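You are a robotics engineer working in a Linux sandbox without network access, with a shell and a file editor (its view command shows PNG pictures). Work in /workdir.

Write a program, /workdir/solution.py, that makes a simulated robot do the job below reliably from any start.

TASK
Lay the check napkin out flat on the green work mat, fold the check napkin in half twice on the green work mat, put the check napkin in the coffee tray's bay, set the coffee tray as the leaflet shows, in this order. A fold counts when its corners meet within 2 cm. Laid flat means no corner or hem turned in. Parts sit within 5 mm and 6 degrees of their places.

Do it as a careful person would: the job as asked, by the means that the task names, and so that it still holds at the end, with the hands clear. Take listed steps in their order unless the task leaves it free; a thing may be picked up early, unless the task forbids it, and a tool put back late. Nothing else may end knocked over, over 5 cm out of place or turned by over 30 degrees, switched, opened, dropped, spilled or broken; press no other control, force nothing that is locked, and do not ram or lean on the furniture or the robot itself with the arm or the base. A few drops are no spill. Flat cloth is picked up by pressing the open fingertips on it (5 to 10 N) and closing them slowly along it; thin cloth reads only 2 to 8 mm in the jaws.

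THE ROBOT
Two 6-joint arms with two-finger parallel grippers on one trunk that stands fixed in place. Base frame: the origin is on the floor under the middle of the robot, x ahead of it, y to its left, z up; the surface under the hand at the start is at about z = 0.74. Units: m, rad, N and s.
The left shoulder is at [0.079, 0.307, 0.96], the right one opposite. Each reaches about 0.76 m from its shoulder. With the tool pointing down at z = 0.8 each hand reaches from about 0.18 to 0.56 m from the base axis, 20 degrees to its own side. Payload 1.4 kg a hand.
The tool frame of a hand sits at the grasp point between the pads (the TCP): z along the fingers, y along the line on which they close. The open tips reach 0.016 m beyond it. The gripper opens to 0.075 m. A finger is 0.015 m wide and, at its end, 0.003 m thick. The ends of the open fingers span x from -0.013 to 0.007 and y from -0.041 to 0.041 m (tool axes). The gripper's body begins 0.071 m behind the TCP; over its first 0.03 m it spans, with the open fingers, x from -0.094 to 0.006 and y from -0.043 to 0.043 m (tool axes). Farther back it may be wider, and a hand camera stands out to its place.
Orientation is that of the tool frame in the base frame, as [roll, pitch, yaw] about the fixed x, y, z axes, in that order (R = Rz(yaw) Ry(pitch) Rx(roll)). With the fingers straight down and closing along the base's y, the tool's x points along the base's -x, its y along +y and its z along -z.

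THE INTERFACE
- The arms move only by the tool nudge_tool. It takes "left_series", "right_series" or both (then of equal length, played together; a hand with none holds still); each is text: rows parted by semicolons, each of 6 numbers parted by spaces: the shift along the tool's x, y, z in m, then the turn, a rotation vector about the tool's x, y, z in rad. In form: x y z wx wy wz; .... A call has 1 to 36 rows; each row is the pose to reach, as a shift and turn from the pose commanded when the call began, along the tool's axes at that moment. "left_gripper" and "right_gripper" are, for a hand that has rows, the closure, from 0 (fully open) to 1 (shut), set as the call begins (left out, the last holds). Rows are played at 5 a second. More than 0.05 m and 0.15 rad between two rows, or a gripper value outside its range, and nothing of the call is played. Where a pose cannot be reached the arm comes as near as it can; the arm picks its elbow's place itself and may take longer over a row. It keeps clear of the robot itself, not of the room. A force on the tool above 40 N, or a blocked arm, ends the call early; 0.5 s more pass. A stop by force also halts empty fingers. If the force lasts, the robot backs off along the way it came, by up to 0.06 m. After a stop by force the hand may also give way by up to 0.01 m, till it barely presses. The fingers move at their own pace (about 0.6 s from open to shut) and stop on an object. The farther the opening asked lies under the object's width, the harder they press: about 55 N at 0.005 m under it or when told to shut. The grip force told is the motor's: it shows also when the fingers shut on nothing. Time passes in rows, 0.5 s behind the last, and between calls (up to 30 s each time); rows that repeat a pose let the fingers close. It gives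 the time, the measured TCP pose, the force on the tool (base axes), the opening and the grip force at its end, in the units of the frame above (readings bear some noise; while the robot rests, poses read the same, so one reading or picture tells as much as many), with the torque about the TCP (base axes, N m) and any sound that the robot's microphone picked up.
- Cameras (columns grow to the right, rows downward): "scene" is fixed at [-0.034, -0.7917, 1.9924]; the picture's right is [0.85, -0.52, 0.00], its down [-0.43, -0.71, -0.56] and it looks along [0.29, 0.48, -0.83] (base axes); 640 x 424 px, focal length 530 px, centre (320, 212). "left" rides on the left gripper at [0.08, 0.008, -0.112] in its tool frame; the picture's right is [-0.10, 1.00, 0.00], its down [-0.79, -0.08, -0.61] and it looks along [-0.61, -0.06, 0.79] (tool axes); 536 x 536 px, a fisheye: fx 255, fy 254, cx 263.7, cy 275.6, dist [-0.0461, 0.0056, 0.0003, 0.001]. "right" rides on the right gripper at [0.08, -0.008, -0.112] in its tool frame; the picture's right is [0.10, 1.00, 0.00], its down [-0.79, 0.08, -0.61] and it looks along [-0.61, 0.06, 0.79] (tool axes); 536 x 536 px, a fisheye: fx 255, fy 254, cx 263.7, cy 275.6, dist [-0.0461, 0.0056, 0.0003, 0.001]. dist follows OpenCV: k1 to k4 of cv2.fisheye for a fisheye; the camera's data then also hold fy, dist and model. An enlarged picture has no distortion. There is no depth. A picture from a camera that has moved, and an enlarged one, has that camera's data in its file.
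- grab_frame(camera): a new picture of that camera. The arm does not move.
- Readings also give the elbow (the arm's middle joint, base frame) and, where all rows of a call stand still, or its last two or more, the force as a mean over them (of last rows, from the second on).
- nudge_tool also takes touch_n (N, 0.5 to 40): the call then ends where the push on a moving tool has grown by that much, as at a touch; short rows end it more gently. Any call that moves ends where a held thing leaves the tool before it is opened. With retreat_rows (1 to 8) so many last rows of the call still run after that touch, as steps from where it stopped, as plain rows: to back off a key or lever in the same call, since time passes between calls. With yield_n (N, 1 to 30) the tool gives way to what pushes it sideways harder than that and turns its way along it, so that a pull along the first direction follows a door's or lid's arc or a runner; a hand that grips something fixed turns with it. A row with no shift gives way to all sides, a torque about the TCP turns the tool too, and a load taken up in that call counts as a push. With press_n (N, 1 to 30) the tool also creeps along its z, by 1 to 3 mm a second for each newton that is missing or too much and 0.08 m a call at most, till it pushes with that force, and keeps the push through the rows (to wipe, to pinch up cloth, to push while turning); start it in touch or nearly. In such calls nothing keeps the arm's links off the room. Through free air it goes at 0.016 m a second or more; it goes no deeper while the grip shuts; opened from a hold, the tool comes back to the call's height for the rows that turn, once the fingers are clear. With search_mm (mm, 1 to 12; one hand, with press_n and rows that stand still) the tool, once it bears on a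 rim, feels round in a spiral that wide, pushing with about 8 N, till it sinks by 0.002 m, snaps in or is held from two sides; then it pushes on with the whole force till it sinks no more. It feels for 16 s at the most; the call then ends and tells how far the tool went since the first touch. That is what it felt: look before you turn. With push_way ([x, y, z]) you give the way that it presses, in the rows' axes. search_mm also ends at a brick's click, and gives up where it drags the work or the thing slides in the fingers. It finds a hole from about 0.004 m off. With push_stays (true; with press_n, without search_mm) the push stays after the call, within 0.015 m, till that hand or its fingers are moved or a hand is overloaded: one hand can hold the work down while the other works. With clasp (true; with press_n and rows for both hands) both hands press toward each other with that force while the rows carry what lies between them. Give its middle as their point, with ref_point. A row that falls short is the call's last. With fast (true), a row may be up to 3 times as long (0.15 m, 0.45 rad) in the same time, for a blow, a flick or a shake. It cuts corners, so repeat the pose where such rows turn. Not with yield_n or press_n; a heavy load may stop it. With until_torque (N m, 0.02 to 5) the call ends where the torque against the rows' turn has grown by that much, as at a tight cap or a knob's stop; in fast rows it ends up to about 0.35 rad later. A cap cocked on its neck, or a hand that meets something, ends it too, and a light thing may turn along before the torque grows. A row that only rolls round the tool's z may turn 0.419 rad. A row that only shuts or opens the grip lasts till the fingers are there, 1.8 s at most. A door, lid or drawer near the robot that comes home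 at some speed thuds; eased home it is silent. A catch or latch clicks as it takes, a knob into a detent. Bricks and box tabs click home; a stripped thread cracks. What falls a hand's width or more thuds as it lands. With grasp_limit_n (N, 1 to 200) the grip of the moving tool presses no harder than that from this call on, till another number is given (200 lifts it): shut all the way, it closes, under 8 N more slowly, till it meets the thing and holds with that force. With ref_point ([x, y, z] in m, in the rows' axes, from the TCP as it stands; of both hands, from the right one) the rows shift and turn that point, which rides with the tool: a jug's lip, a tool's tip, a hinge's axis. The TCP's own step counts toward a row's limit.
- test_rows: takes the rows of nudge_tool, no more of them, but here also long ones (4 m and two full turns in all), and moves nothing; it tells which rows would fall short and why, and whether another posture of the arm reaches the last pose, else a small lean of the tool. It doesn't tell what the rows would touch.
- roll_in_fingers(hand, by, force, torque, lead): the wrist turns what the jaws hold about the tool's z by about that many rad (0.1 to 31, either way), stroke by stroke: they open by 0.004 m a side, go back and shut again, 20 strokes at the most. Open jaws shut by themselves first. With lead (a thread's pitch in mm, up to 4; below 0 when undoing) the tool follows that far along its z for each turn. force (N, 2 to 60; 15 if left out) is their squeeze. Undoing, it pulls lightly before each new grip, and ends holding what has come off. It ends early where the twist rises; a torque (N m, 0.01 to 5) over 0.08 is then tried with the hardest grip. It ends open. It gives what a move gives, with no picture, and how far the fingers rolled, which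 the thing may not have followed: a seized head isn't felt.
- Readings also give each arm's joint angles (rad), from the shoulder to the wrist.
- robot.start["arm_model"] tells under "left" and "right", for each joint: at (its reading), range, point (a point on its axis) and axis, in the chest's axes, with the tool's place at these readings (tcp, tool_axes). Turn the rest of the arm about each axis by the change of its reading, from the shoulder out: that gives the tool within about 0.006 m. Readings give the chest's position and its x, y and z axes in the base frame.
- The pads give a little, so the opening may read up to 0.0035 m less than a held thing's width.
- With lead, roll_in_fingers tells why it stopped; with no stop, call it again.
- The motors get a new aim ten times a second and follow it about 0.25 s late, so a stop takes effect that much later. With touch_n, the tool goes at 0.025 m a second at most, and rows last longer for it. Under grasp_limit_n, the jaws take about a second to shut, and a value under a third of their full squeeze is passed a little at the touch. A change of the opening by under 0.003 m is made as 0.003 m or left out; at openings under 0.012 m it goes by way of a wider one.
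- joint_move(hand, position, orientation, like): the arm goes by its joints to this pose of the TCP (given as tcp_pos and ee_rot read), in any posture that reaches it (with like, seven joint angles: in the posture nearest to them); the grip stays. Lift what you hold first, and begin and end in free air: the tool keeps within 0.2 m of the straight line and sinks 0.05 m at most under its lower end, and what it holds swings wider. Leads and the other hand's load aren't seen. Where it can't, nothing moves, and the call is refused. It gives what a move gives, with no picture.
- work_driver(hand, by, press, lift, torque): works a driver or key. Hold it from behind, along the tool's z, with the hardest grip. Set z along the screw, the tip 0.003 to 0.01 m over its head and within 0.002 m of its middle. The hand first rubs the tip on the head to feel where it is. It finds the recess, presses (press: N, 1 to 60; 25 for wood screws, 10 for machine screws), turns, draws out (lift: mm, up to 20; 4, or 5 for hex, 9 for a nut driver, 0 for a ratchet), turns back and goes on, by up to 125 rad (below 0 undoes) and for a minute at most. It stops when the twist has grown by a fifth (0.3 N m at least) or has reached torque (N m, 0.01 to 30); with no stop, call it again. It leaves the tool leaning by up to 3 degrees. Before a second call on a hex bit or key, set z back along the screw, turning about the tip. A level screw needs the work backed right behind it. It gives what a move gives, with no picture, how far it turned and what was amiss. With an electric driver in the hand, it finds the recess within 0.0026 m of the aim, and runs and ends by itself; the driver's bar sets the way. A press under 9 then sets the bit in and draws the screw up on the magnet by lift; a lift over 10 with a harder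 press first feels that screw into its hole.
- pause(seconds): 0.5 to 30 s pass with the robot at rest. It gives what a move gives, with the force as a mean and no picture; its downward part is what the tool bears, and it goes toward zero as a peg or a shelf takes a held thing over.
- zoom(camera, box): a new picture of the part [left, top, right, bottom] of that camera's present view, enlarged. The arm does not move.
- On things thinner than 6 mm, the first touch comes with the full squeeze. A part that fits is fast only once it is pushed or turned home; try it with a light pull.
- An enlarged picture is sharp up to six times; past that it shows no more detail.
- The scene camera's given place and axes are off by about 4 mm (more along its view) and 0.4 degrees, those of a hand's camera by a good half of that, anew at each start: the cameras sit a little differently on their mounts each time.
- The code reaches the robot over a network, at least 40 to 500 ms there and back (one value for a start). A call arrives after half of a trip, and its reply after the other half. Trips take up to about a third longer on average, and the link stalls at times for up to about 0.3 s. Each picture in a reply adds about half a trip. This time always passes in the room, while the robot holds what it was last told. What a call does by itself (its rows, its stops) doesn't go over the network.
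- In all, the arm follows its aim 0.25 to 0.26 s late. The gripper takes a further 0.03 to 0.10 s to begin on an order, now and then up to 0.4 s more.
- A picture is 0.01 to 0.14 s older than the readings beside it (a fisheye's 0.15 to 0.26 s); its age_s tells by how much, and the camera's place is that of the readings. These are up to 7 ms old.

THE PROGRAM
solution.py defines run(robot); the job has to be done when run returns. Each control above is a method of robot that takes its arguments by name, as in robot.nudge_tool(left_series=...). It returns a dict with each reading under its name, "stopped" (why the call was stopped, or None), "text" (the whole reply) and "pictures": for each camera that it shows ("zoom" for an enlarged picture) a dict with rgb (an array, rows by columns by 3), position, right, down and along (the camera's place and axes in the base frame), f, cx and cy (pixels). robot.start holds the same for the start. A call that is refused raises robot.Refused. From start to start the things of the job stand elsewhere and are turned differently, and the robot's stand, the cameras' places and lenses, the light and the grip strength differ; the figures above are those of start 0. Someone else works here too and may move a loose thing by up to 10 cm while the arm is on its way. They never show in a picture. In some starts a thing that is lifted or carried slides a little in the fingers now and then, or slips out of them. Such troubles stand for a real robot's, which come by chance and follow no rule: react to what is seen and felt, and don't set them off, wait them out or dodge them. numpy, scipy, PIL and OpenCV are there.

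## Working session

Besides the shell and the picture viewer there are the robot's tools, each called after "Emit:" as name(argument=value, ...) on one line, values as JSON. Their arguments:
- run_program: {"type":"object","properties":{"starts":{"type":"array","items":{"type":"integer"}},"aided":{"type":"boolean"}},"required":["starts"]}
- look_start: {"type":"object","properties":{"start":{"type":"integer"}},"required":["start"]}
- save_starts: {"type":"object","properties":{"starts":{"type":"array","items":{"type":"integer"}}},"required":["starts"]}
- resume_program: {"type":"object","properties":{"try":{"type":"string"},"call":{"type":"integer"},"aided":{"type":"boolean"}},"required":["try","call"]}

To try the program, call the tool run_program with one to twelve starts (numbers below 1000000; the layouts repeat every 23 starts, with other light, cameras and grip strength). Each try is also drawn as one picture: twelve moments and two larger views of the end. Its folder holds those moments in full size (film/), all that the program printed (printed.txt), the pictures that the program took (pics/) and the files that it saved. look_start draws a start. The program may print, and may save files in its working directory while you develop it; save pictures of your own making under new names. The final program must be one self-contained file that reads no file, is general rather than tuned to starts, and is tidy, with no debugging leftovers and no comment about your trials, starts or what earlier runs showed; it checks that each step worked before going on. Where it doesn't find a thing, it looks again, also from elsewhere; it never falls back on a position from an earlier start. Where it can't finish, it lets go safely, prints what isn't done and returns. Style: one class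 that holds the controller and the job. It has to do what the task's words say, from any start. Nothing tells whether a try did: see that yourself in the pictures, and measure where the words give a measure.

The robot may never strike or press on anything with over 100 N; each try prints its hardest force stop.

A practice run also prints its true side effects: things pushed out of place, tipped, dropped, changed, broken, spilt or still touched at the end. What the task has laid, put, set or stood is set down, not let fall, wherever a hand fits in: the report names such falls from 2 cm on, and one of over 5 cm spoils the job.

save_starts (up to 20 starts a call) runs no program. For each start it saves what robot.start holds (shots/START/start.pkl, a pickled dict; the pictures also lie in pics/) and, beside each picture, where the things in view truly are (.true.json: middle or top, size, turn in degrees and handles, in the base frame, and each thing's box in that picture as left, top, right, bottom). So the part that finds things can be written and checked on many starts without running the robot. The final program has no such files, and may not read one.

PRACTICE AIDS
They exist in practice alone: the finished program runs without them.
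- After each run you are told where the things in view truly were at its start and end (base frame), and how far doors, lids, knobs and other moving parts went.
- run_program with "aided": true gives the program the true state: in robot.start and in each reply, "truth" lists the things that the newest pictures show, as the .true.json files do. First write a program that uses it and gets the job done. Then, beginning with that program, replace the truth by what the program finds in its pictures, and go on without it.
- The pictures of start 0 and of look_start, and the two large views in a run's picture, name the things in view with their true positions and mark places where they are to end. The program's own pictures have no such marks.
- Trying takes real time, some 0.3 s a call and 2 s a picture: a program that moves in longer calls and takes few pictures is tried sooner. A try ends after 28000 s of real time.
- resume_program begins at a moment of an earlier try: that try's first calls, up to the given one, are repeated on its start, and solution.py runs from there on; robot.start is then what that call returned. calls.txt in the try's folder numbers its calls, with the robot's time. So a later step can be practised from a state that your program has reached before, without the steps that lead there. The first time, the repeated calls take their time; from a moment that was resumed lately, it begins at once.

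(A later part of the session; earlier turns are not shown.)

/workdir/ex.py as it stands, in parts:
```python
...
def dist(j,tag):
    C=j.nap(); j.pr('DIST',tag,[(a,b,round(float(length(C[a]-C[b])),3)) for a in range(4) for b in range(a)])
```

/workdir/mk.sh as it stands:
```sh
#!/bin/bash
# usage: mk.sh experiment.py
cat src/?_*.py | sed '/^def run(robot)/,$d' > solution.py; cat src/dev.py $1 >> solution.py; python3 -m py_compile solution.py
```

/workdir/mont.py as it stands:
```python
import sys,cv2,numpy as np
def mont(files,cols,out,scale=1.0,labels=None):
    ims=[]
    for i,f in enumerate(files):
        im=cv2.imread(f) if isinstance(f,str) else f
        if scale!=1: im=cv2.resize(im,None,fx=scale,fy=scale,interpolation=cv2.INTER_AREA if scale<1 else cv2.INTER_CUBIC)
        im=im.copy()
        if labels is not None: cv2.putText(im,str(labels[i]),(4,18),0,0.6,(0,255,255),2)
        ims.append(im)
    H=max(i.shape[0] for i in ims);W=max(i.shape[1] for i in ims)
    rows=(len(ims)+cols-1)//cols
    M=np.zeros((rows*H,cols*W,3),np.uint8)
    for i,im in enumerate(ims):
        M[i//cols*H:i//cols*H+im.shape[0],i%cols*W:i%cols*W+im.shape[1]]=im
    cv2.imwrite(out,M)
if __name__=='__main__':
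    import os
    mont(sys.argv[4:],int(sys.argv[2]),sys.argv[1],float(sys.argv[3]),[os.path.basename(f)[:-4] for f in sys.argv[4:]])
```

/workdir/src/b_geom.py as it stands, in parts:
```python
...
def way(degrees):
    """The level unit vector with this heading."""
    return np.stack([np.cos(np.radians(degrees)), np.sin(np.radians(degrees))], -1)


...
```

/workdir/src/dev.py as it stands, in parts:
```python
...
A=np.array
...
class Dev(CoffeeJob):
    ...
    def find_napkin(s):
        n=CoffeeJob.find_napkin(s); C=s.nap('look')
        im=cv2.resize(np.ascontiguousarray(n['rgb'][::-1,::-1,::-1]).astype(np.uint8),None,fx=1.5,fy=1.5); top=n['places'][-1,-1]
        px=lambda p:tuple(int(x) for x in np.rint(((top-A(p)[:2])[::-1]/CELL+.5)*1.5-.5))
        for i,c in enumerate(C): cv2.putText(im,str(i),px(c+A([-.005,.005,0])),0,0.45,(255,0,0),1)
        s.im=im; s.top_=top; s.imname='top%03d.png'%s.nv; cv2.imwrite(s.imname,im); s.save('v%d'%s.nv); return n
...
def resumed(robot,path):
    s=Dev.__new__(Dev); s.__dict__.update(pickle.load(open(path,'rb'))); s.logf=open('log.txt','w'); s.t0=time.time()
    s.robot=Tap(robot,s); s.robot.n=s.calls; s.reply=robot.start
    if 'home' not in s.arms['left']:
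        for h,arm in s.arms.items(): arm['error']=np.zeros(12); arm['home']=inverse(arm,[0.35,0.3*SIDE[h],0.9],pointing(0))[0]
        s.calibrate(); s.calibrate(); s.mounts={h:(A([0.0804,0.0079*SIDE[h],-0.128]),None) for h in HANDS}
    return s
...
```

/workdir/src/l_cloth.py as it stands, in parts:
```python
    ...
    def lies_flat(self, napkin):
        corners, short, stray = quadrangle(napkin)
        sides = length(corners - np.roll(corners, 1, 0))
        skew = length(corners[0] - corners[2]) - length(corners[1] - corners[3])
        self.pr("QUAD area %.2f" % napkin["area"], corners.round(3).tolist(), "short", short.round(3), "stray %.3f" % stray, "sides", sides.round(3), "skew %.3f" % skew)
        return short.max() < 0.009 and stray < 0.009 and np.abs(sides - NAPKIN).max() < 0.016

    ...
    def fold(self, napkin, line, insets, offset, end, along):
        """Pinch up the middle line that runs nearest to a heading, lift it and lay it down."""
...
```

```bash
cd /workdir && cat src/k_motion.py
```

```text
class Trouble(Exception):
    """A step did not work."""


class CoffeeJob:
    """Controls the two arms and does the job."""

    def __init__(self, robot):
        self.robot = robot
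        self.reply = robot.start
        self.arms = {hand: self.make_arm(hand) for hand in HANDS}
        self.mounts = {hand: self.mount(hand, robot.start["pictures"][hand]) for hand in HANDS}
        self.goal = {}
        self.sightings = []     # of the cork insert; the calibration rests on them
        self.trays = []         # each pose in which the coffee tray was seen, the present one last
        self.tray_moved = True
        self.mat_edge = None
        self.crockery = None
        for hand in HANDS:
            self.take_reading_as_goal(hand)

    # ------------------------------------------------------------ moving

    def make_arm(self, hand):
        model, chest = self.reply["arm_model"][hand], np.array(self.reply["chest position"])
        limits = np.array(model["range"])[JOINTS]
        arm = {"at": np.array(model["at"])[JOINTS], "axis": unit(np.array(model["axis"])[JOINTS]),
               "point": np.array(model["point"])[JOINTS] + chest, "tcp": model["tcp"] + chest,
               "axes": Rotation.from_matrix(np.transpose(model["tool_axes"])).as_matrix(),
               "low": limits[:, 0] + [0.1, 0.1, 0.45, 0.1, 0.1, 0.06],
               "high": limits[:, 1] - [0.1, 0.1, 0.1, 0.07, 0.1, 0.06], "error": np.zeros(12)}
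        return {**arm, "home": inverse(arm, [0.35, 0.3 * SIDE[hand], 0.9], pointing(0))[0]}

    def shoulder(self, hand):
        return self.arms[hand]["point"][0, :2]

    def reading(self, hand):
        """Joint angles, TCP and tool axes as the motors tell them."""
        return (np.array(self.reply[f"{hand}_joint angles"])[JOINTS],
                np.array(self.reply[f"{hand}_tcp_pos"]),
                Rotation.from_euler("xyz", self.reply[f"{hand}_ee_rot"]).as_matrix())

    def corrected(self, hand, reading, error):
        joints, tcp, axes = reading
        model_tcp, model_axes = forward(self.arms[hand], joints[None])[:2]
        tip, true_axes, _ = true_pose(self.arms[hand], joints[None], error)
        return tip[0] + tcp - model_tcp[0], true_axes[0] @ model_axes[0].T @ axes

    def pose(self, hand):
        return self.corrected(hand, self.reading(hand), self.arms[hand]["error"])

    def width(self, hand):
        return self.reply[f"{hand}_grip_width"]

    def take_reading_as_goal(self, hand):
        joints, tcp, axes = self.reading(hand)
        self.arms[hand].update(joints=joints, sent=joints, aim=(tcp, axes), lag=np.zeros(6))
        self.goal[hand] = self.pose(hand)

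    def move(self, paths, pace=0.045, hold=0, opening=None, push=None, **options):
        """Lead hands through poses, in step with each other. Paths maps a hand to one pose or to
        a list; opening maps a hand to its jaws' width; push to a force that it ends with."""
        paths = {h: path if isinstance(path, list) else [path] for h, path in paths.items()}
        rows = {hand: [self.goal[hand]] for hand in paths}
        for targets in zip(*paths.values()):
            legs = [(rows[hand][-1], target) for hand, target in zip(paths, targets)]
            turns = [rotation_vector(start[1].T @ end[1]) for start, end in legs]
            count = int(np.ceil(max(1, *(length(end[0] - start[0]) / pace for start, end in legs),
                                    *(length(turn) / 0.13 for turn in turns))))
            for hand, (start, end), turn in zip(paths, legs, turns):
                rows[hand] += [(start[0] + share * (end[0] - start[0]), start[1] @ rotation(share * turn))
                               for share in np.arange(1, count + 1) / count]
        plans = {hand: leaning_inverse(self.arms[hand], *map(np.array, zip(*rows[hand][1:])))
                 for hand in paths}
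        if not all(reached.all() for _, reached in plans.values()):
            raise Trouble("a pose is out of reach")
        series = {}
        for hand, (joints, _) in plans.items():
            arm, series[hand] = self.arms[hand], []
            for row in joints:
                arm["lag"] = np.clip(arm["lag"] + row - arm["joints"], -FRICTION_LAG, FRICTION_LAG)
                arm["joints"] = row
                series[hand].append(row + arm["lag"])
            if push and hand in push:
                jacobian = true_pose(arm, joints[-1:], arm["error"])[2][0]
                bend = jacobian[:, :3] @ push[hand] / STIFFNESS
                series[hand] += [series[hand][-1] + share * bend for share in (0.5, 1.0)]
            self.goal[hand] = rows[hand][-1]
        count = max(map(len, series.values())) + hold
        self.play({hand: joints + joints[-1:] * (count - len(joints))
                   for hand, joints in series.items()}, opening, **options)

    def play(self, series, opening=None, **options):
        """Send rows of joint angles as tool poses, within the limits of a row and of a call."""
        knots = {h: np.array([self.arms[h]["sent"], *rows]) for h, rows in series.items()}
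        needs = []
        for hand, joints in knots.items():
            tcp, axes = forward(self.arms[hand], joints)[:2]
            needs += [length(np.diff(tcp, axis=0)) / 0.047,
                      length(rotation_vector(axes[:-1].transpose(0, 2, 1) @ axes[1:])) / 0.142]
        counts = np.maximum(np.ceil(np.max(needs, 0)), 1).astype(int)
        fine = {hand: np.vstack([np.linspace(a, b, n + 1)[1:] for a, b, n in zip(q, q[1:], counts)])
                for hand, q in knots.items()}
        for hand, width in (opening or {}).items():
            options[f"{hand}_gripper"] = float(np.clip(1 - width / JAW, 0, 1))
        for first in range(0, counts.sum(), 36):
            for hand, joints in fine.items():
                arm, joints = self.arms[hand], joints[first:first + 36]
                tcp, axes = forward(arm, joints)[:2]
                start, frame = arm["aim"]
                rows = np.c_[(tcp - start) @ frame, rotation_vector(frame.T @ axes)]
                options[f"{hand}_series"] = ";".join(" ".join(f"{v:.6f}" for v in row) for row in rows)
                arm.update(sent=joints[-1], aim=(tcp[-1], axes[-1]))
            self.reply = self.robot.nudge_tool(**options)
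            if self.reply["stopped"] or any("out of reach" in key for key in self.reply):
                for hand in series:
                    self.take_reading_as_goal(hand)
                raise Trouble(self.reply["stopped"] or "an arm fell short")

    def jaws(self, opening, rows=1, **options):
        self.play({hand: [self.arms[hand]["sent"]] * rows for hand in opening}, opening, **options)

    def settle(self, hands, within=0.002, tries=3):
        """Work against the joints' friction till the fingertips stand over their goals."""
        for _ in range(tries):
            series = {}
            for hand in hands:
                arm, (tip, axes) = self.arms[hand], self.pose(hand)
                want, want_axes, jacobian = (x[0] for x in true_pose(arm, arm["joints"][None], arm["error"]))
                if length((want - tip) * [1, 1, 0.4]) > within:
                    miss = np.linalg.solve(jacobian.T, np.r_[want - tip, rotation_vector(want_axes @ axes.T)])
                    trail = (arm["sent"] - arm["joints"] + miss) * np.sign(miss)
                    lag = np.sign(miss) * np.clip(trail, 0.7 * FRICTION_LAG, 3 * FRICTION_LAG)
                    arm["lag"] = np.where(np.abs(miss) > 0.002, lag, arm["sent"] - arm["joints"])
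                    series[hand] = [arm["joints"] + arm["lag"]]
            if not series:
                return
            self.play(series)

    def raised(self, hand, z=CLEAR):
        tip, axes = self.goal[hand]
        return at_height(tip, max(tip[2], z)), axes

    def travel(self, targets, height=CLEAR, **options):
        """Go up, across and down to poses."""
        self.move({hand: [self.raised(hand, height), (at_height(tip, max(tip[2], height)), axes), (tip, axes)]
                   for hand, (tip, axes) in targets.items()}, **options)

    def parked(self, hand):
        return at_height(self.shoulder(hand) + 0.24 * way(35 * SIDE[hand]), 0.97), pointing(20 * SIDE[hand], 10)

    def stance(self, hand, place, headings, heights=(TABLE, CLEAR), lean_cost=0.7, most_lean=45):
        """The cheapest (heading, lean) in which the hand reaches a place at these heights, or None.
        Headings holds (heading, cost) pairs."""
        bearing = heading_of(place[:2] - self.shoulder(hand))
        options = sorted((cost + lean_cost * lean + 0.1 * abs(wrap(heading - bearing)), wrap(heading), lean)
                         for heading, cost in headings if abs(wrap(heading - bearing)) < 108
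                         for lean in range(0, most_lean + 1, 5))
        if not options:
            return None
        axes = np.array([pointing(heading, lean) for _, heading, lean in options])
        good = np.all([inverse(self.arms[hand], np.tile(at_height(place, z), (len(axes), 1)), axes)[1]
                       for z in heights], 0)
        return options[good.argmax()][1:] if good.any() else None

    # ------------------------------------------------------------ looking

    def look(self, camera):
        """A new view, taken at rest; a hand camera's place is corrected by the calibration."""
        for _ in range(4):
            picture = self.robot.grab_frame(camera=camera)["pictures"][camera]
            view = {**picture, "camera": camera,
                    "axes": np.array([picture[axis] for axis in ("right", "down", "along")])}
            if camera == "scene":
                return view
            view.update(reading=self.reading(camera), opening=self.width(camera), mount=self.mount(camera, picture))
            if length(view["mount"][0] - self.mounts[camera][0]) < 0.001:
                break
            self.reply = self.robot.pause(seconds=0.5)
        return self.calibrated(view)

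    def mount(self, hand, picture):
        """Where a hand's camera sits, from the fingertips and in the tool's axes."""
        _, tcp, axes = self.reading(hand)
        return ((picture["position"] - tcp) @ axes - [0, 0, TIP],
                np.array([picture[axis] for axis in ("right", "down", "along")]) @ axes)

    def calibrated(self, view):
        hand = view["camera"]
        if hand == "scene":
            return view
        error = self.arms[hand]["error"]
        tip, axes = self.corrected(hand, view["reading"], error)
        return {**view, "hand": (tip, axes), "position": tip + axes @ (view["mount"][0] + error[9:]),
                "axes": view["mount"][1] @ axes.T}

    def viewpoint(self, hand, place, z=1.03, back=0.10, turn=0.0):
        """A pose from which the hand's camera sees a place clear of the fingers."""
        offset = place[:2] - self.shoulder(hand)
        reach = np.clip(length(offset) - back, 0.2, 0.42)
        lean = 20 + 60 * max(0, length(offset) - back - reach)
        return (at_height(self.shoulder(hand) + reach * unit(offset), z),
                pointing(heading_of(offset) + turn, min(lean, 45)))

    @property
    def tray(self):
        return self.trays[-1]

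    def cork_middle(self):
        return placed(self.tray, [np.mean(CORK_SPAN[:2]), 0])

    def sight_tray(self, view, guess=None):
        """Find the cork insert in a view and add that to the calibration. Gives the coffee tray's
        pose as found and the view with its camera fitted to that pose, or None."""
        camera = view["camera"]
        if guess is None and self.trays:
            guess = self.tray
        if guess is None:
            area = (0.65, -0.2), (0.2, 0.35), np.arange(-48, 49, 4)
        else:
            area = placed(guess, [np.mean(CORK_SPAN[:2]), 0]), (0.13, 0.13), guess[2] + np.arange(-32, 33, 4)
        known = camera == "scene" or any(s["camera"] == camera for s in self.sightings)
        trials = [view] if known else [shifted(view, np.r_[np.radians(tilt) * view["axes"][0], 0, 0, 0],
                                               view["hand"][0]) for tilt in (-8, -4, 0, 4, 8)]
        (score, tray), trial = max(((search_cork(t, *area), t) for t in trials), key=lambda r: r[0][0])
        if score < 0.33:
            return None
        if camera == "scene":
            pivot, frame = at_height(tray, CORK_TOP), np.eye(3)
            leeway, noise = [0.002, 0.002, 0.1, 0.03, 0.03, 0.001], [1, 1, 0.008, 0.01, 0.01, 1]
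        else:
            frame = trial["axes"].T @ view["mount"][1]
            pivot = trial["position"] - frame @ view["mount"][0]
            leeway, noise = [0.03 if known else 0.1] * 2 + [0.1, 0.03, 0.03, 0.015], [0.006] * 3 + [0.0012] * 3
        change, covariance, share, miss = fit_cork(trial, tray, pivot, np.array(leeway))
        if share < 0.9 - score or share < 0.35 or miss > 0.42:
            return None
        if not self.trays or (known and (length(tray[:2] - self.tray[:2]) > 0.035
                                         or abs(tray[2] - self.tray[2]) > 8)):
            self.tray_moved = True
        if self.tray_moved:
            self.trays.append(tray)
            self.tray_moved = False
        back = about_z(tray[2]).T
        self.sightings.append({
            "camera": camera, "reading": view.get("reading", (pivot, frame)), "tray": len(self.trays) - 1,
            "place": back @ (pivot + change[3:] - at_height(tray, 0.0)),
            "axes": back @ rotation(change[:3]) @ frame,
            "weight": np.linalg.cholesky(np.linalg.inv(4 * covariance + np.diag(np.square(noise)))).T})
        self.calibrate()
        return tray, shifted(trial, change, pivot)

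    def calibrate(self):
        """Fit both arms' errors and the coffee tray's poses to the sightings."""
        def misses(state):
            errors, out = dict(zip(HANDS, state[:24].reshape(2, 12))), []
            for arm, error in zip(self.arms.values(), errors.values()):
                at_home = np.diff(forward(arm, arm["home"] + [0 * error[:6], error[:6]])[0], axis=0)[0]
                out.append((error + np.r_[np.zeros(6), at_home, 0, 0, 0]) / ARM_SPREAD)
            for seen in self.sightings:
                tray, camera = state[24:].reshape(-1, 3)[seen["tray"]], seen["camera"]
                place, axes = seen["reading"][-2:]
                if camera != "scene":
                    place, axes = self.corrected(camera, seen["reading"], errors[camera])
                    place = place + axes @ errors[camera][9:]
                turn = about_z(tray[2])
                out.append(seen["weight"] @ np.r_[rotation_vector(turn @ seen["axes"] @ axes.T),
                                                  turn @ seen["place"] + at_height(tray, 0.0) - place])
            return np.concatenate(out)

        start = np.concatenate([self.arms[hand]["error"] for hand in HANDS] + self.trays)
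        scale = np.r_[ARM_SPREAD, ARM_SPREAD, [0.01, 0.01, 2] * len(self.trays)]
        state = least_squares(misses, start, loss="soft_l1", f_scale=2, x_scale=scale, max_nfev=6).x
        self.trays = list(state[24:].reshape(-1, 3))
        for hand, error in zip(HANDS, state[:24].reshape(2, 12)):
            self.arms[hand]["error"] = error

    def survey(self):
        """Find the coffee tray, the mat and the crockery tray, and calibrate both hands."""
        self.travel({hand: self.parked(hand) for hand in HANDS}, opening=dict.fromkeys(HANDS, JAW))
        views = [self.look("scene")]
        self.sight_tray(views[0])
        for hand, other in (("right", "left"), ("left", "right")):
            for attempt, (z, back, turn) in enumerate(((1.03, 0.14, 15), (0.98, 0.06, -15), (1.06, 0.18, 0),
                                                       (0.98, 0.02, 0), (1.06, 0.24, -25))):
                place = self.cork_middle() if self.trays else np.array([0.65, -0.4 + 0.1 * attempt])
                self.travel({hand: self.viewpoint(hand, place, z, back, turn), other: self.parked(other)}, hold=1)
                views.append(self.look(hand))
                self.sight_tray(views[-1])
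                if sum(seen["camera"] == hand for seen in self.sightings) == 2:
                    break
            else:
                raise Trouble(f"the {hand} hand's camera doesn't find the coffee tray")
        for place in ((0.42, 0.25), (0.42, 0.45), (0.5, 0.1)):
            self.travel({"left": self.viewpoint("left", np.array(place))}, hold=1)
            views.append(self.look("left"))
            self.mat_edge, self.crockery, score = survey_mat([self.calibrated(view) for view in views], self.tray)
            self.pr('MAT',self.mat_edge,self.crockery,score)
            if score > 0.5:
                return
        raise Trouble("the crockery tray isn't found")

    # ------------------------------------------------------------ sliding the coffee tray

    def find_tray(self, hand, guess=None):
        for z, back, turn in ((0.96, 0.12, 0), (1.04, 0.16, 20), (1.04, 0.08, -20)):
            cork = placed(self.tray if guess is None else guess, [np.mean(CORK_SPAN[:2]), 0])
            self.travel({hand: self.viewpoint(hand, cork, z, back, turn)}, hold=1)
            if self.sight_tray(self.look(hand), guess) or self.sight_tray(self.look("scene"), guess):
                return
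        raise Trouble("the coffee tray isn't found")

    def rim_grip(self, poses):
        """A place on the bay's rim and the tool's axes, both in the tray's frame, by which the
        right hand can lead the tray through these poses."""
        grips = [((x, side * 0.1215), 0) for x in (-0.06, -0.11, -0.16) for side in (-1, 1)]
        grips += [((-0.2115, 0.0), turn) for turn in (90, -90)]
        for lean in (0, 10, 20, 30):
            for place, turn in grips:
                tips = [at_height(placed(pose, place), z) for pose in poses for z in (TABLE + 0.008, CLEAR)]
                axes = [pointing(pose[2] + turn, lean) for pose in poses for _ in range(2)]
                if min(tip[0] for tip in tips) > 0.2 and inverse(self.arms["right"], tips, axes)[1].all():
                    return np.array(place), pointing(turn, lean)
        raise Trouble("the coffee tray's rim is out of reach")

    def slide_tray(self, target, within=0.02):
        """Slide the coffee tray over the table by its rim to a pose."""
        hand = "right"
        for _ in range(4):
            if length(self.tray[:2] - target[:2]) < within and abs(self.tray[2] - target[2]) < 8:
                return
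            nearer = min(self.tray[0], target[0])
            route = [np.r_[nearer, self.tray[1:]], np.r_[nearer, target[1:]], target]
            place, axes = self.rim_grip([self.tray] + route)

            def on_rim(pose, z=TABLE + 0.0095):
                return at_height(placed(pose, place), z), about_z(pose[2]) @ axes

            self.travel({hand: on_rim(self.tray, TABLE + 0.07), "left": self.parked("left")},
                        opening={hand: 0.036}, hold=1)
            planned = self.tray
            self.sight_tray(self.look(hand))
            if length(self.tray[:2] - planned[:2]) > 0.02:
                continue
            self.move({hand: [on_rim(self.tray, TABLE + 0.04), on_rim(self.tray)]}, pace=0.02)
            self.settle([hand], within=0.003, tries=2)
            self.jaws({hand: 0}, grasp_limit_n=200)
            if 0.003 < self.width(hand) < 0.012:
                start = self.tray
                steps = np.vstack([np.linspace(a, b, 6)[1:] for a, b in zip([start] + route, route)
                                   if length((b - a) * [1, 1, 0.002]) > 0.005])
                self.move({hand: [on_rim(pose) for pose in steps]}, pace=0.025)
                guess = target
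            else:
                guess = self.tray
            self.jaws({hand: 0.03})
            self.tray_moved = True
            self.find_tray(hand, guess)
        raise Trouble("the coffee tray doesn't go where it should")
```

```bash
cd /workdir && cat src/l_cloth.py src/dev.py e7.py e9.py
```

```text
    # ------------------------------------------------------------ handling the napkin

    def read_napkin(self, view, middle, half=0.29):
        off_limits = [(self.tray, TRAY_HALF + 0.008), (self.crockery, CROCKERY_HALF + 0.008)]
        return read_napkin(view, middle, off_limits, half)

    def find_napkin(self):
        """Look at the napkin from above, and from elsewhere till a view shows all of it."""
        work = self.work + [NAPKIN / 2, 0]
        place, best = self.napkin_at, None
        for hand, z, back, aside in (("right", 1.04, 0.12, 0), ("right", 1.08, 0.12, -0.15), ("left", 1.06, 0.12, 0.1),
                                     ("left", 1.08, 0.18, 0.25), ("right", 1.08, 0.18, -0.3)):
            place = place if best or place is self.napkin_at and not aside else work + [0, aside]
            self.travel({h: self.viewpoint(h, place, z, back) if h == hand else self.parked(h) for h in HANDS}, hold=1)
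            napkin = self.read_napkin(self.look(hand), place)
            if napkin and (not best or napkin["area"] > best["area"] or napkin["cut"].sum() < 8):
                best, place = napkin, napkin["middle"]
                if napkin["cut"].sum() < 8:
                    break
        if not best:
            raise Trouble("the napkin isn't found")
        self.napkin_at = best["middle"]
        return best

    def holds_cloth(self, hand):
        return 0.0007 < self.width(hand) < 0.02

    def pinch(self, napkin, grips, opening=0.04, press=7.0):
        """Pinch up the napkin with both hands; grips maps a hand to (place, heading, lean)."""
        def at(z):
            return {hand: (at_height(place, TABLE + z), pointing(heading, lean))
                    for hand, (place, heading, lean) in grips.items()}

        self.travel(at(0.10), opening=dict.fromkeys(grips, opening), hold=1)
        for hand, (place, heading, lean) in grips.items():
            closer = self.read_napkin(self.look(hand), place, 0.13)
            shift, fit = shift_between(napkin, closer, place) if closer else (np.zeros(2), 0)
            self.pr("SHIFT", hand, shift, fit)
            if fit < 0.7 or length(shift) > (0.036 if napkin["area"] < 0.4 else 0.015):
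                raise Trouble("the napkin has moved")
            grips = {**grips, hand: (place + shift * (1 if length(shift) > 0.007 else 0.5), heading, lean)}
        self.move(at(0.025), pace=0.03)
        self.settle(grips, within=0.003, tries=1)
        self.move(at(0.003), pace=0.015, push=dict.fromkeys(grips, -press * UP))
        for limit in (30, 200):
            self.jaws(dict.fromkeys(grips, 0), grasp_limit_n=limit)
        self.move(at(0.012), pace=0.01)
        if not all(map(self.holds_cloth, grips)):
            self.move(at(0.004), pace=0.01)
            self.let_go()
            raise Trouble("a pinch came up empty")

    def let_go(self, opening=0.04):
        self.jaws(dict.fromkeys(HANDS, opening))
        self.snap("open")
        self.move({hand: self.raised(hand) for hand in HANDS})

    def span(self):
        return length(self.pose("left")[0] - self.pose("right")[0])

    def held(self, grips, middle, z, span, along):
        """Both hands' poses, with the line from the right to the left one turned to a heading."""
        turn = wrap(along - heading_of(grips["left"][0] - grips["right"][0]))
        poses = {}
        for hand, (_, heading, lean) in grips.items():
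            place = middle + SIDE[hand] * span / 2 * way(along)
            bearing = heading_of(place - self.shoulder(hand))
            roll = np.clip(wrap(heading - bearing) + turn, -103, 103)
            poses[hand] = at_height(place, TABLE + z), pointing(bearing + roll, lean if span < 0.2 else 10)
        return poses

    def lay(self, grips, start, end, drop, span, along, tilt=0.0, iron=0.0, floor=0.0):
        """Lay what hangs by its drop from both hands, drawing it from one place to another.
        With the fingertips tilted ahead, the hem beyond them can't roll under."""
        run, back = length(end - start), unit(start - end)
        steps = [(run, drop + 0.015, 0), (run - 0.025, drop - 0.015, 0), (min(drop, run - 0.01) - 0.03, drop - 0.045, 0),
                 (0.06, 0.055, 1), (0.008, 0.022, 1), (0, 0.006, 1)]
        poses = [{hand: (tip, rotation(share * np.radians(tilt) * np.cross(UP, np.r_[back, 0])) @ axes)
                  for hand, (tip, axes) in self.held(grips, end + s * back, floor + z, span, along).items()}
                 for s, z, share in steps]
        self.move(poses[0], pace=0.035, hold=3)
        self.move({hand: [pose[hand] for pose in poses[1:]] for hand in HANDS}, pace=0.028)
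        self.snap("down")
        if iron:
            self.move(self.held(grips, end, floor + 0.003, span, along), push=dict.fromkeys(HANDS, -iron * UP))
            self.snap("iron")
        self.let_go(self.P.get("op", 0.04))

    def grip_near(self, hand, napkin, tip, line):
        """The cost and (place, heading, lean) of the best grip on a tip of the outline, or None.
        A pinch takes best where it closes along the weave with both fingertips on the cloth."""
        places = napkin["places"][napkin["mask"] & (length(napkin["places"] - tip) < 0.06)]
        places = places[np.argsort(length(places - tip))]
        weave = looked_up(napkin, "weave", places).mean()
        inward = unit(places.mean(0) - tip)
        options = [(tip + 0.02 * inward, heading_of(inward) + turn, cost)
                   for turn, cost in ((0, 50), (180, 55), (45, 75), (-45, 75), (90, 90), (-90, 90))]
        for heading in np.degrees(np.angle(weave)) / 4 + np.arange(0, 360, 90) if abs(weave) > 0.4 else ():
            feet = placed(np.r_[0, 0, heading], [[-0.006, 0.02], [0.01, 0.02], [-0.006, -0.02], [0.01, -0.02]])
            fits = looked_up(napkin, "depth", places[:, None] + feet).min(1) > 0.005
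            if fits.any() and length(places[fits.argmax()] - tip) < 0.048:
                options.append((places[fits.argmax()], heading, 20 * abs(np.sin(np.radians(heading - line)))))
        best = None
        for place, heading, cost in sorted(options, key=lambda option: option[2]):
            if best is None or cost < best[0]:
                stance = self.stance(hand, place, [(heading + turn, abs(turn)) for turn in (0, 10, -10)], most_lean=35)
                if stance and (best is None or cost + 0.7 * stance[1] < best[0]):
                    best = cost + 0.7 * stance[1], (place, *stance)
        return best

    def plan_spreading(self, napkin, stuck):
        """Grips on both ends of a hem or, if none shows, of the napkin's longest reach, and
        whether most of the cloth then hangs on the robot's side of them."""
        pairs = [] if stuck % 3 == 2 else hems_of(napkin)[:6]
        pairs += sorted(((length(end - start) - 0.5, start, end) for start, end in permutations(tips_of(napkin), 2)
                         if end[1] < start[1]), key=lambda pair: -pair[0])[:6]
        plans = []
        for worth, start, end in pairs:
            beyond = worth < 0 or start[1] > end[1]
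            tips = dict(zip(HANDS, (start, end) if start[1] > end[1] else (end, start)))
            line = heading_of(tips["left"] - tips["right"])
            if abs(line - 90) > (68 if worth > 0 else 85) or plans and 500 * worth < max(plans)[0]:
                continue
            found = {hand: self.grip_near(hand, napkin, tips[hand], line) for hand in HANDS}
            if all(found.values()):
                merit = 500 * worth - 0.3 * sum(cost for cost, _ in found.values())
                plans.append((merit, len(plans), {hand: grip for hand, (_, grip) in found.items()}, not beyond))
                self.pr("  plan", round(merit), round(worth, 3), tips, [(round(c), g[0].round(3), round(g[1]), g[2]) for c, g in found.values()])
        if not plans:
            raise Trouble("the napkin is out of reach")
        return max(plans)[2:]

    def spread(self, napkin, grips, away):
        """Lift the napkin by two grips, draw it taut between them and lay it down again."""
        self.pinch(napkin, grips)
        near, middle = self.work
        ends = (max(near - 0.035, 0.22), max(near + 0.295, 0.55)) if away else (near + 0.36, near + 0.026)
        start, end = np.array([[x, middle] for x in ends])
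        over = np.array([near + 0.15, middle])
        span = min(length(grips["left"][0] - grips["right"][0]) - 0.02, 0.27)
        self.travel(self.held(grips, over, 0.335, span, 90), height=TABLE + 0.15, pace=0.035)
        while span < 0.35 and span - self.span() < 0.007:
            span += 0.015
            self.move(self.held(grips, over, 0.335, span, 90))
        self.pr("SPAN", span, self.span())
        self.nap("hang")
        self.lay(grips, start, end, 0.30, self.span() - self.P.get("slack", 0.004), 90, self.P.get("tilt", 0), self.P.get("iron", 0))
        self.napkin_at = self.work + [NAPKIN / 2, 0]

    def lies_flat(self, napkin):
        corners, short, stray = quadrangle(napkin)
        sides = length(corners - np.roll(corners, 1, 0))
        skew = length(corners[0] - corners[2]) - length(corners[1] - corners[3])
        self.pr("QUAD area %.2f" % napkin["area"], corners.round(3).tolist(), "short", short.round(3), "stray %.3f" % stray, "sides", sides.round(3), "skew %.3f" % skew)
        return short.max() < 0.009 and stray < 0.009 and np.abs(sides - NAPKIN).max() < 0.016

    def flatten(self):
        areas, stuck = [0.0], 0
        for _ in range(12):
            napkin = self.find_napkin()
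            if self.lies_flat(napkin):
                return napkin
            stuck = 0 if napkin["area"] > min(areas[-1] + 0.1, 0.85) else stuck + 1
            areas.append(napkin["area"])
            try:
                self.spread(napkin, *self.plan_spreading(napkin, stuck))
            except Trouble as trouble:
                self.pr("FAILED", trouble)
        raise Trouble("the napkin doesn't lie flat")

    def fold(self, napkin, line, insets, offset, end, along):
        """Pinch up the middle line that runs nearest to a heading, lift it and lay it down."""
        corners = quadrangle(napkin)[0]
        middles = (corners + np.roll(corners, 1, 0)) / 2
        first = (unit(middles - middles.mean(0)) @ way(line)).argmax()
        line = heading_of(middles[first] - middles[first - 2])
        lean = 10 if length(middles[first] - middles[first - 2]) > 0.25 else 20
        grips = {hand: (middles[first - 1 + SIDE[hand]] - SIDE[hand] * inset * way(line) + offset * way(line + 90),
                        line + 90 + 90 * SIDE[hand], lean) for hand, inset in zip(HANDS, insets)}
        self.pr("FOLD", grips)
        self.pinch(napkin, grips)
        left, right = (self.goal[hand][0][:2] for hand in HANDS)
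        span = length(left - right)
        self.move(self.held(grips, (left + right) / 2, 0.18, span, line), pace=0.025)
        self.pr("SPAN", span, self.span())
        self.nap("hang")
        self.lay(grips, end - 0.195 * way(along + 90), end, 0.155, span, along)
        self.napkin_at = end - 0.08 * way(along + 90)

import pickle, time
np.set_printoptions(precision=4,suppress=True,linewidth=170)
A=np.array
class Tap:
    def __init__(s,robot,job): s.r=robot; s.job=job; s.start=robot.start; s.Refused=getattr(robot,'Refused',Exception); s.n=0
    def __getattr__(s,name):
        def f(**k):
            r=getattr(s.r,name)(**k); s.n+=1
            if r.get('truth') is not None: s.job.truth=r['truth']
            return r
        return f
class Dev(CoffeeJob):
    def __init__(s,robot):
        s.logf=open('log.txt','w'); s.t0=time.time(); s.truth=robot.start.get('truth'); s.nv=0
        CoffeeJob.__init__(s,Tap(robot,s))
    def pr(s,*a): print(*a,file=s.logf,flush=True)
    def play(s,series,opening=None,**o):
        import sys
        f=sys._getframe(1); names=[]
        while f and len(names)<3:
            if f.f_code.co_name not in('move','travel','<lambda>'): names.append(f.f_code.co_name)
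            f=f.f_back
        try: CoffeeJob.play(s,series,opening,**o)
        except Trouble as e:
            s.pr('TROUBLE',e,[(k,v) for k,v in s.reply.items() if 'out of reach' in k]); raise
        finally:
            for h in series:
                p,R=s.pose(h)
                s.pr(' ','<'.join(names[:2]),'c%d'%s.robot.n,'t',s.reply['clock'],int(time.time()-s.t0),h[0],p.round(3),'err',((p-s.goal[h][0])*1000).round(0),'F',s.reply[h+'_contact_force'],'w',s.width(h),s.reply[h+'_grip_force'])
    def look(s,camera):
        v=CoffeeJob.look(s,camera); s.nv+=1
        import sys
        d={k:x for k,x in v.items() if k!='rgb'}; d['truth']=s.truth; d['by']=sys._getframe(1).f_code.co_name; d['png']=cv2.imencode('.png',v['rgb'])[1]; d['widths']={h:s.width(h) for h in HANDS}; d['poses']={h:s.pose(h) for h in HANDS}
        pickle.dump(d,open('view%03d.pkl'%s.nv,'wb')); s.pr('  view',s.nv,camera,d['by'])
        return v
    def sight_tray(s,view,guess=None):
        t=time.process_time(); r=CoffeeJob.sight_tray(s,view,guess)
        s.pr('SIGHT',view['camera'],None if r is None else s.tray.round(4),len(s.trays),[np.r_[np.degrees(s.arms[h]['error'][:6]),1000*s.arms[h]['error'][6:]].round(1).tolist() for h in HANDS],'cpu %.1f'%(time.process_time()-t)); return r
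    def thing(s,n):
        t=s.truth['things'] if isinstance(s.truth,dict) else s.truth
        return [x for x in t if x['name']==n][0]
    def nap(s,tag=''):
        n=[x for x in (s.truth['things'] if isinstance(s.truth,dict) else s.truth or []) if x['name']=='check napkin']
        if not n: return np.zeros((0,3))
        n=n[0]; s.pr('NAP',tag,n['own_corners'],n['lies_open'],n['top_z']); return np.array(n['own_corners'])

    def save(s,tag):
        d={k:v for k,v in s.__dict__.items() if k not in('robot','logf','reply','t0')}; d['calls']=s.robot.n
        pickle.dump(d,open('state_%s.pkl'%tag,'wb')); s.pr('SAVED',tag,'call',s.robot.n,'clock',s.reply['clock'])
    def top(s,hand,place,tag='',z=1.04,back=0.12,turn=0):
        s.travel({hand:s.viewpoint(hand,A(place),z,back,turn)},hold=1); v=s.look(hand)
        im=from_above(v,grid(place,0.27,0.001),TABLE+0.002)[::-1,::-1,::-1].astype(np.uint8).copy()
        C=s.nap(tag)
        for i,c in enumerate(C): cv2.putText(im,str(i),(int(270-(c[1]-place[1])*1000)-4,int(270-(c[0]-place[0])*1000)+4),0,0.45,(255,0,0),1)
        cv2.imwrite('top%03d_%s.png'%(s.nv,tag),im); return C
    P={}
    def snap(s,tag):
        for h in s.P.get('snap',()):
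            im=s.robot.grab_frame(camera=h)['pictures'][h]['rgb']; s.ns=getattr(s,'ns',0)+1
            cv2.imwrite('snap%03d_%s_%s.png'%(s.ns,h[0],tag),im[110:340,150:380,::-1])
    def find_napkin(s):
        n=CoffeeJob.find_napkin(s); C=s.nap('look')
        im=cv2.resize(np.ascontiguousarray(n['rgb'][::-1,::-1,::-1]).astype(np.uint8),None,fx=1.5,fy=1.5); top=n['places'][-1,-1]
        px=lambda p:tuple(int(x) for x in np.rint(((top-A(p)[:2])[::-1]/CELL+.5)*1.5-.5))
        for i,c in enumerate(C): cv2.putText(im,str(i),px(c+A([-.005,.005,0])),0,0.45,(255,0,0),1)
        s.im=im; s.top_=top; s.imname='top%03d.png'%s.nv; cv2.imwrite(s.imname,im); s.save('v%d'%s.nv); return n
    def pinch(s,napkin,grips,**k):
        px=lambda p:tuple(int(x) for x in np.rint(((s.top_-A(p)[:2])[::-1]/CELL+.5)*1.5-.5))
        for p,h,l in grips.values():
            for sg in(1,-1): cv2.line(s.im,px(p+sg*.02*way(h+90)-.006*way(h)),px(p+sg*.02*way(h+90)+.01*way(h)),(0,0,0),2)
        cv2.imwrite(s.imname,s.im); CoffeeJob.pinch(s,napkin,grips,**k)
def resumed(robot,path):
    s=Dev.__new__(Dev); s.__dict__.update(pickle.load(open(path,'rb'))); s.logf=open('log.txt','w'); s.t0=time.time()
    s.robot=Tap(robot,s); s.robot.n=s.calls; s.reply=robot.start
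    if 'home' not in s.arms['left']:
        for h,arm in s.arms.items(): arm['error']=np.zeros(12); arm['home']=inverse(arm,[0.35,0.3*SIDE[h],0.9],pointing(0))[0]
        s.calibrate(); s.calibrate(); s.mounts={h:(A([0.0804,0.0079*SIDE[h],-0.128]),None) for h in HANDS}
    return s
def variant():
    import glob
    return max(int(f.split('/')[-1][:3]) for f in glob.glob('/workdir/runs/*'))
def begin(robot):
    j=Dev(robot); j.survey()
    low=placed(j.crockery,CROCKERY_HALF*A([[1,-1],[-1,-1]]))[:,1].min()
    j.work=A([j.mat_edge+0.035,min(0.02,low-0.25)]); j.napkin_at=j.work+[0.16,0]
    j.slide_tray(A([j.mat_edge+0.24,j.work[1]-0.42,0.])); return j
def dist(j,tag):
    C=j.nap(); j.pr('DIST',tag,[(a,b,round(float(length(C[a]-C[b])),3)) for a in range(4) for b in range(a)])
def run(robot):
    j=begin(robot)
    n=j.flatten(); dist(j,'flat')
    c=A([j.mat_edge+0.195,j.work[1]])
    j.fold(n,90,(0.016,0.016),0.0105,c+0.08*way(240),150); n=j.find_napkin(); j.lies_flat(n); dist(j,'fold1')
    j.fold(n,60,(0.024,0.018),0.0105,j.work+[0.03,0],90); n=j.find_napkin(); j.lies_flat(n); dist(j,'fold2')
def begin(robot):
    j=Dev(robot); j.survey()
    low=placed(j.crockery,CROCKERY_HALF*A([[1,-1],[-1,-1]]))[:,1].min()
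    j.work=A([j.mat_edge+0.035,min(0.02,low-0.25)]); j.napkin_at=j.work+[0.16,0]
    j.slide_tray(A([j.mat_edge+0.24,j.work[1]-0.42,0.])); return j
def dist(j,tag):
    C=j.nap(); j.pr('DIST',tag,[(a,b,round(float(length(C[a]-C[b])),3)) for a in range(4) for b in range(a)])
def run(robot):
    j=resumed(robot,'/workdir/runs/016_start19/state_v15.pkl'); k=variant(); j.pr('VARIANT',k)
    j.P=[dict(tilt=35),dict(tilt=35,iron=3),dict(tilt=0,iron=3)][k%3]; j.P['snap']=HANDS; j.pr(j.P)
    n=j.find_napkin(); j.spread(n,*j.plan_spreading(n,0)); n=j.find_napkin(); j.lies_flat(n)
```

```bash
cd /workdir && grep -E "SAVED|QUAD|VARIANT|NAP|tilt" runs/02[0-2]_start19/log.txt | cut -c1-330; ls runs/021_start19; cat lib.py seq.py
```

```text
runs/020_start19/log.txt:VARIANT 20
runs/020_start19/log.txt:{'tilt': 0, 'iron': 3, 'snap': ('left', 'right')}
runs/020_start19/log.txt:NAP look [[0.306, 0.198, 0.741], [0.631, 0.186, 0.741], [0.622, -0.148, 0.741], [0.301, -0.115, 0.741]] 0.95 0.751
runs/020_start19/log.txt:SAVED v16 call 66 clock 118.2
runs/020_start19/log.txt:NAP hang [[0.445, 0.193, 1.063], [0.457, 0.184, 0.786], [0.44, -0.144, 0.784], [0.444, -0.136, 1.055]] 0.06 1.09
runs/020_start19/log.txt:NAP look [[0.296, 0.192, 0.741], [0.616, 0.178, 0.741], [0.611, -0.154, 0.741], [0.286, -0.142, 0.741]] 0.96 0.753
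runs/020_start19/log.txt:SAVED v19 call 99 clock 163.5
runs/020_start19/log.txt:QUAD area 1.03 [[0.293, -0.141], [0.616, -0.154], [0.623, 0.177], [0.299, 0.195]] short [0.001 0.002 0.001 0.006] stray 0.007 sides [0.336 0.323 0.331 0.324] skew -0.013
runs/021_start19/log.txt:VARIANT 21
runs/021_start19/log.txt:{'tilt': 35, 'snap': ('left', 'right')}
runs/021_start19/log.txt:NAP look [[0.306, 0.198, 0.741], [0.631, 0.186, 0.741], [0.622, -0.148, 0.741], [0.301, -0.115, 0.741]] 0.95 0.751
runs/021_start19/log.txt:SAVED v16 call 66 clock 118.8
runs/021_start19/log.txt:NAP hang [[0.447, 0.193, 1.064], [0.458, 0.19, 0.786], [0.444, -0.138, 0.778], [0.44, -0.137, 1.051]] 0.07 1.091
runs/021_start19/log.txt:NAP look [[0.294, 0.189, 0.741], [0.614, 0.176, 0.741], [0.608, -0.155, 0.741], [0.283, -0.142, 0.741]] 0.97 0.752
runs/021_start19/log.txt:SAVED v19 call 96 clock 162.6
runs/021_start19/log.txt:QUAD area 1.04 [[0.288, -0.142], [0.612, -0.156], [0.62, 0.177], [0.296, 0.193]] short [0.003 0.003 0.001 0.007] stray 0.007 sides [0.336 0.324 0.333 0.324] skew -0.011
runs/022_start19/log.txt:VARIANT 22
runs/022_start19/log.txt:{'tilt': 35, 'iron': 3, 'snap': ('left', 'right')}
runs/022_start19/log.txt:NAP look [[0.306, 0.198, 0.741], [0.631, 0.186, 0.741], [0.622, -0.148, 0.741], [0.301, -0.115, 0.741]] 0.95 0.751
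runs/022_start19/log.txt:SAVED v16 call 66 clock 118.8
runs/022_start19/log.txt:NAP hang [[0.448, 0.192, 1.064], [0.458, 0.19, 0.787], [0.444, -0.138, 0.777], [0.442, -0.137, 1.05]] 0.07 1.091
runs/022_start19/log.txt:NAP look [[0.293, 0.192, 0.741], [0.613, 0.176, 0.741], [0.609, -0.155, 0.741], [0.282, -0.138, 0.741]] 0.96 0.752
runs/022_start19/log.txt:SAVED v19 call 94 clock 160.1
runs/022_start19/log.txt:QUAD area 1.02 [[0.29, -0.139], [0.61, -0.157], [0.618, 0.175], [0.297, 0.194]] short [0.003 0.003 0.001 0.004] stray 0.008 sides [0.333 0.32  0.332 0.322] skew -0.018
calls.txt
film
film.png
log.txt
pics
printed.txt
snap001_l_down.png
snap002_r_down.png
snap003_l_open.png
snap004_r_open.png
solution.py
state_v16.pkl
state_v19.pkl
top016.png
top019.png
view016.pkl
view017.pkl
view018.pkl
view019.pkl
import glob,pickle,json
src=''.join(open(f).read() for f in sorted(glob.glob('/workdir/src/?_*.py')))
exec(src)
np.set_printoptions(precision=4,suppress=True,linewidth=170)
from mont import mont
A=np.array
def loadview(f):
    d=pickle.load(open(f,'rb')); d['rgb']=cv2.imdecode(d.pop('png'),1); return d
def things(st): return json.load(open(f'/workdir/shots/{st%23}/pics/000_scene.true.json'))['things']
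def thing(t,n):
    t=t['things'] if isinstance(t,dict) else t
    r=[x for x in t if x['name']==n]; return r[0] if r else None
class Fake:
    def __init__(s,st): s.start=pickle.load(open(f'/workdir/shots/{st}/start.pkl','rb'))
    def grab_frame(s,camera): return s.start
_lv=loadview
def loadview(f):
    d=_lv(f)
    if d['camera']!='scene': d.setdefault('opening',d['widths'][d['camera']])
    return d
def bgr(rgb): return np.ascontiguousarray(rgb[::-1,::-1,::-1]).astype(np.uint8)
def limits(v):
    out=[]
    for n,h in(('coffee tray',TRAY_HALF),('crockery tray',CROCKERY_HALF)):
        t=thing(v['truth'],n) if v.get('truth') else None
        if t: out.append((A([*t['centre'][:2],t['yaw']+90]),h+0.008))
    return out
def draw(n,k=1.5):
    rgb=n['rgb'].copy(); rgb[~n['free']]*=0.5; im=cv2.resize(bgr(rgb),None,fx=k,fy=k); top=n['places'][-1,-1]
    px=lambda p:tuple(int(x) for x in np.rint(((top-A(p)[:2])[::-1]/CELL+.5)*k-.5))
    return im,px
import sys,glob,cv2
from mont import mont
fs=[f for d in sys.argv[2:] for f in sorted(glob.glob(f'runs/{d}/top*.png'))]
ims=[cv2.resize(cv2.imread(f)[30:-30,10:-10],None,fx=0.62,fy=0.62,interpolation=cv2.INTER_AREA) for f in fs]
mont(ims,int(sys.argv[1]),'v/a.png',1,[f.split('start')[1].replace('/top',':')[:-4] for f in fs])
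```

View /workdir/start0/pics/000_scene.png

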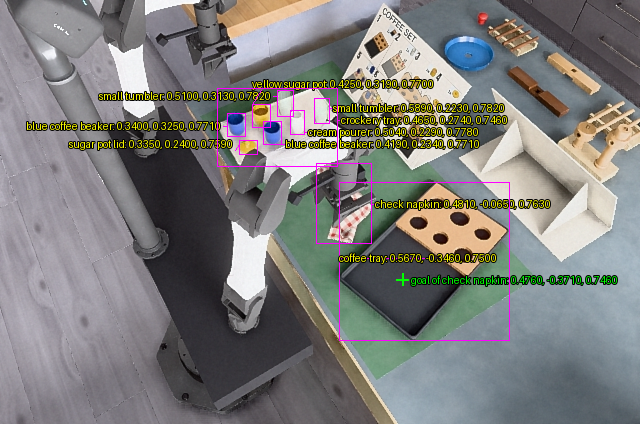

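```bash
cd /workdir && cat > e.py <<'E'
def run(robot):
    j=resumed(robot,'/workdir/runs/021_start19/state_v19.pkl'); j.P={'snap':()}
    n=j.find_napkin(); dist(j,'flat')
    c=A([j.mat_edge+0.195,j.work[1]])
    j.fold(n,90,(0.016,0.016),0.0105,c+0.08*way(240),150); n=j.find_napkin(); j.lies_flat(n); dist(j,'fold1')
    j.fold(n,60,(0.024,0.018),0.0105,j.work+[0.03,0],90); n=j.find_napkin(); j.lies_flat(n); dist(j,'fold2')
E
cat ex.py e.py > e10.py; ./mk.sh e10.py
```

```text
(no output)
```

Emit:
resume_program(try="021_start19", call=96, aided=true)

```text
start 19: the program crashed; ended at 221 s after 40 calls; force stops 0; side effects: none; picture: runs/023_start19/film.png
truly, at the start (base frame, m): check napkin middle [0.481, 0.035, 0.763], its own corners [[0.52, 0.163, 0.743], [0.489, 0.046, 0.74], [0.372, -0.06, 0.741], [0.527, 0.026, 0.751]], 20% lying open; coffee tray's bay top [0.449, -0.318, 0.746], turned -87.0 degrees; coffee tray middle [0.544, -0.313, 0.75], turned -87.0 degrees; blue coffee beaker middle [0.341, 0.409, 0.771], turned -86.0 degrees; blue coffee beaker middle [0.431, 0.329, 0.771], turned -86.0 degrees; cream pourer middle [0.516, 0.335, 0.778], turned -86.0 degrees; small tumbler middle [0.511, 0.42, 0.782], turned -86.0 degrees; small tumbler middle [0.601, 0.34, 0.782], turned -86.0 degrees; yellow sugar pot middle [0.426, 0.414, 0.77], turned -86.0 degrees; sugar pot lid middle [0.347, 0.324, 0.759], turned -86.0 degrees; crockery tray middle [0.471, 0.375, 0.746], turned -86.0 degrees
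truly, at the end (base frame, m): check napkin middle [0.453, 0.014, 0.743], its own corners [[0.33, 0.145, 0.747], [0.335, 0.134, 0.741], [0.627, -0.023, 0.741], [0.621, -0.005, 0.743]], 47% lying open; green work mat top [0.52, 0.05, 0.74], turned 0.0 degrees; coffee tray's bay top [0.403, -0.396, 0.746], turned -89.0 degrees; coffee tray middle [0.498, -0.394, 0.75], turned -89.0 degrees; blue coffee beaker middle [0.341, 0.409, 0.771], turned -86.0 degrees; blue coffee beaker middle [0.431, 0.329, 0.771], turned -86.0 degrees; cream pourer middle [0.516, 0.335, 0.778], turned -86.0 degrees; small tumbler middle [0.511, 0.42, 0.782], turned -86.0 degrees; small tumbler middle [0.601, 0.34, 0.782], turned -86.0 degrees; yellow sugar pot middle [0.426, 0.414, 0.77], turned -86.0 degrees; sugar pot lid middle [0.347, 0.324, 0.759], turned -86.0 degrees; crockery tray middle [0.471, 0.375, 0.746], turned -86.0 degrees; coffee tray leaflet middle [0.817, 0.218, 0.873], turned -87.0 degrees
Traceback (most recent call last):
  File "solution.py", line 1120, in run
    j.fold(n,60,(0.024,0.018),0.0105,j.work+[0.03,0],90); n=j.find_napkin(); j.lies_flat(n); dist(j,'fold2')
    ~~~~~~^^^^^^^^^^^^^^^^^^^^^^^^^^^^^^^^^^^^^^^^^^^^^^
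  File "solution.py", line 1018, in fold
    self.pinch(napkin, grips)
    ~~~~~~~~~~^^^^^^^^^^^^^^^
  File "solution.py", line 1097, in pinch
    cv2.imwrite(s.imname,s.im); CoffeeJob.pinch(s,napkin,grips,**k)
                                ~~~~~~~~~~~~~~~^^^^^^^^^^^^^^^^^^^^
  File "solution.py", line 877, in pinch
    raise Trouble("the napkin has moved")
<run_path>.Trouble: the napkin has moved
```

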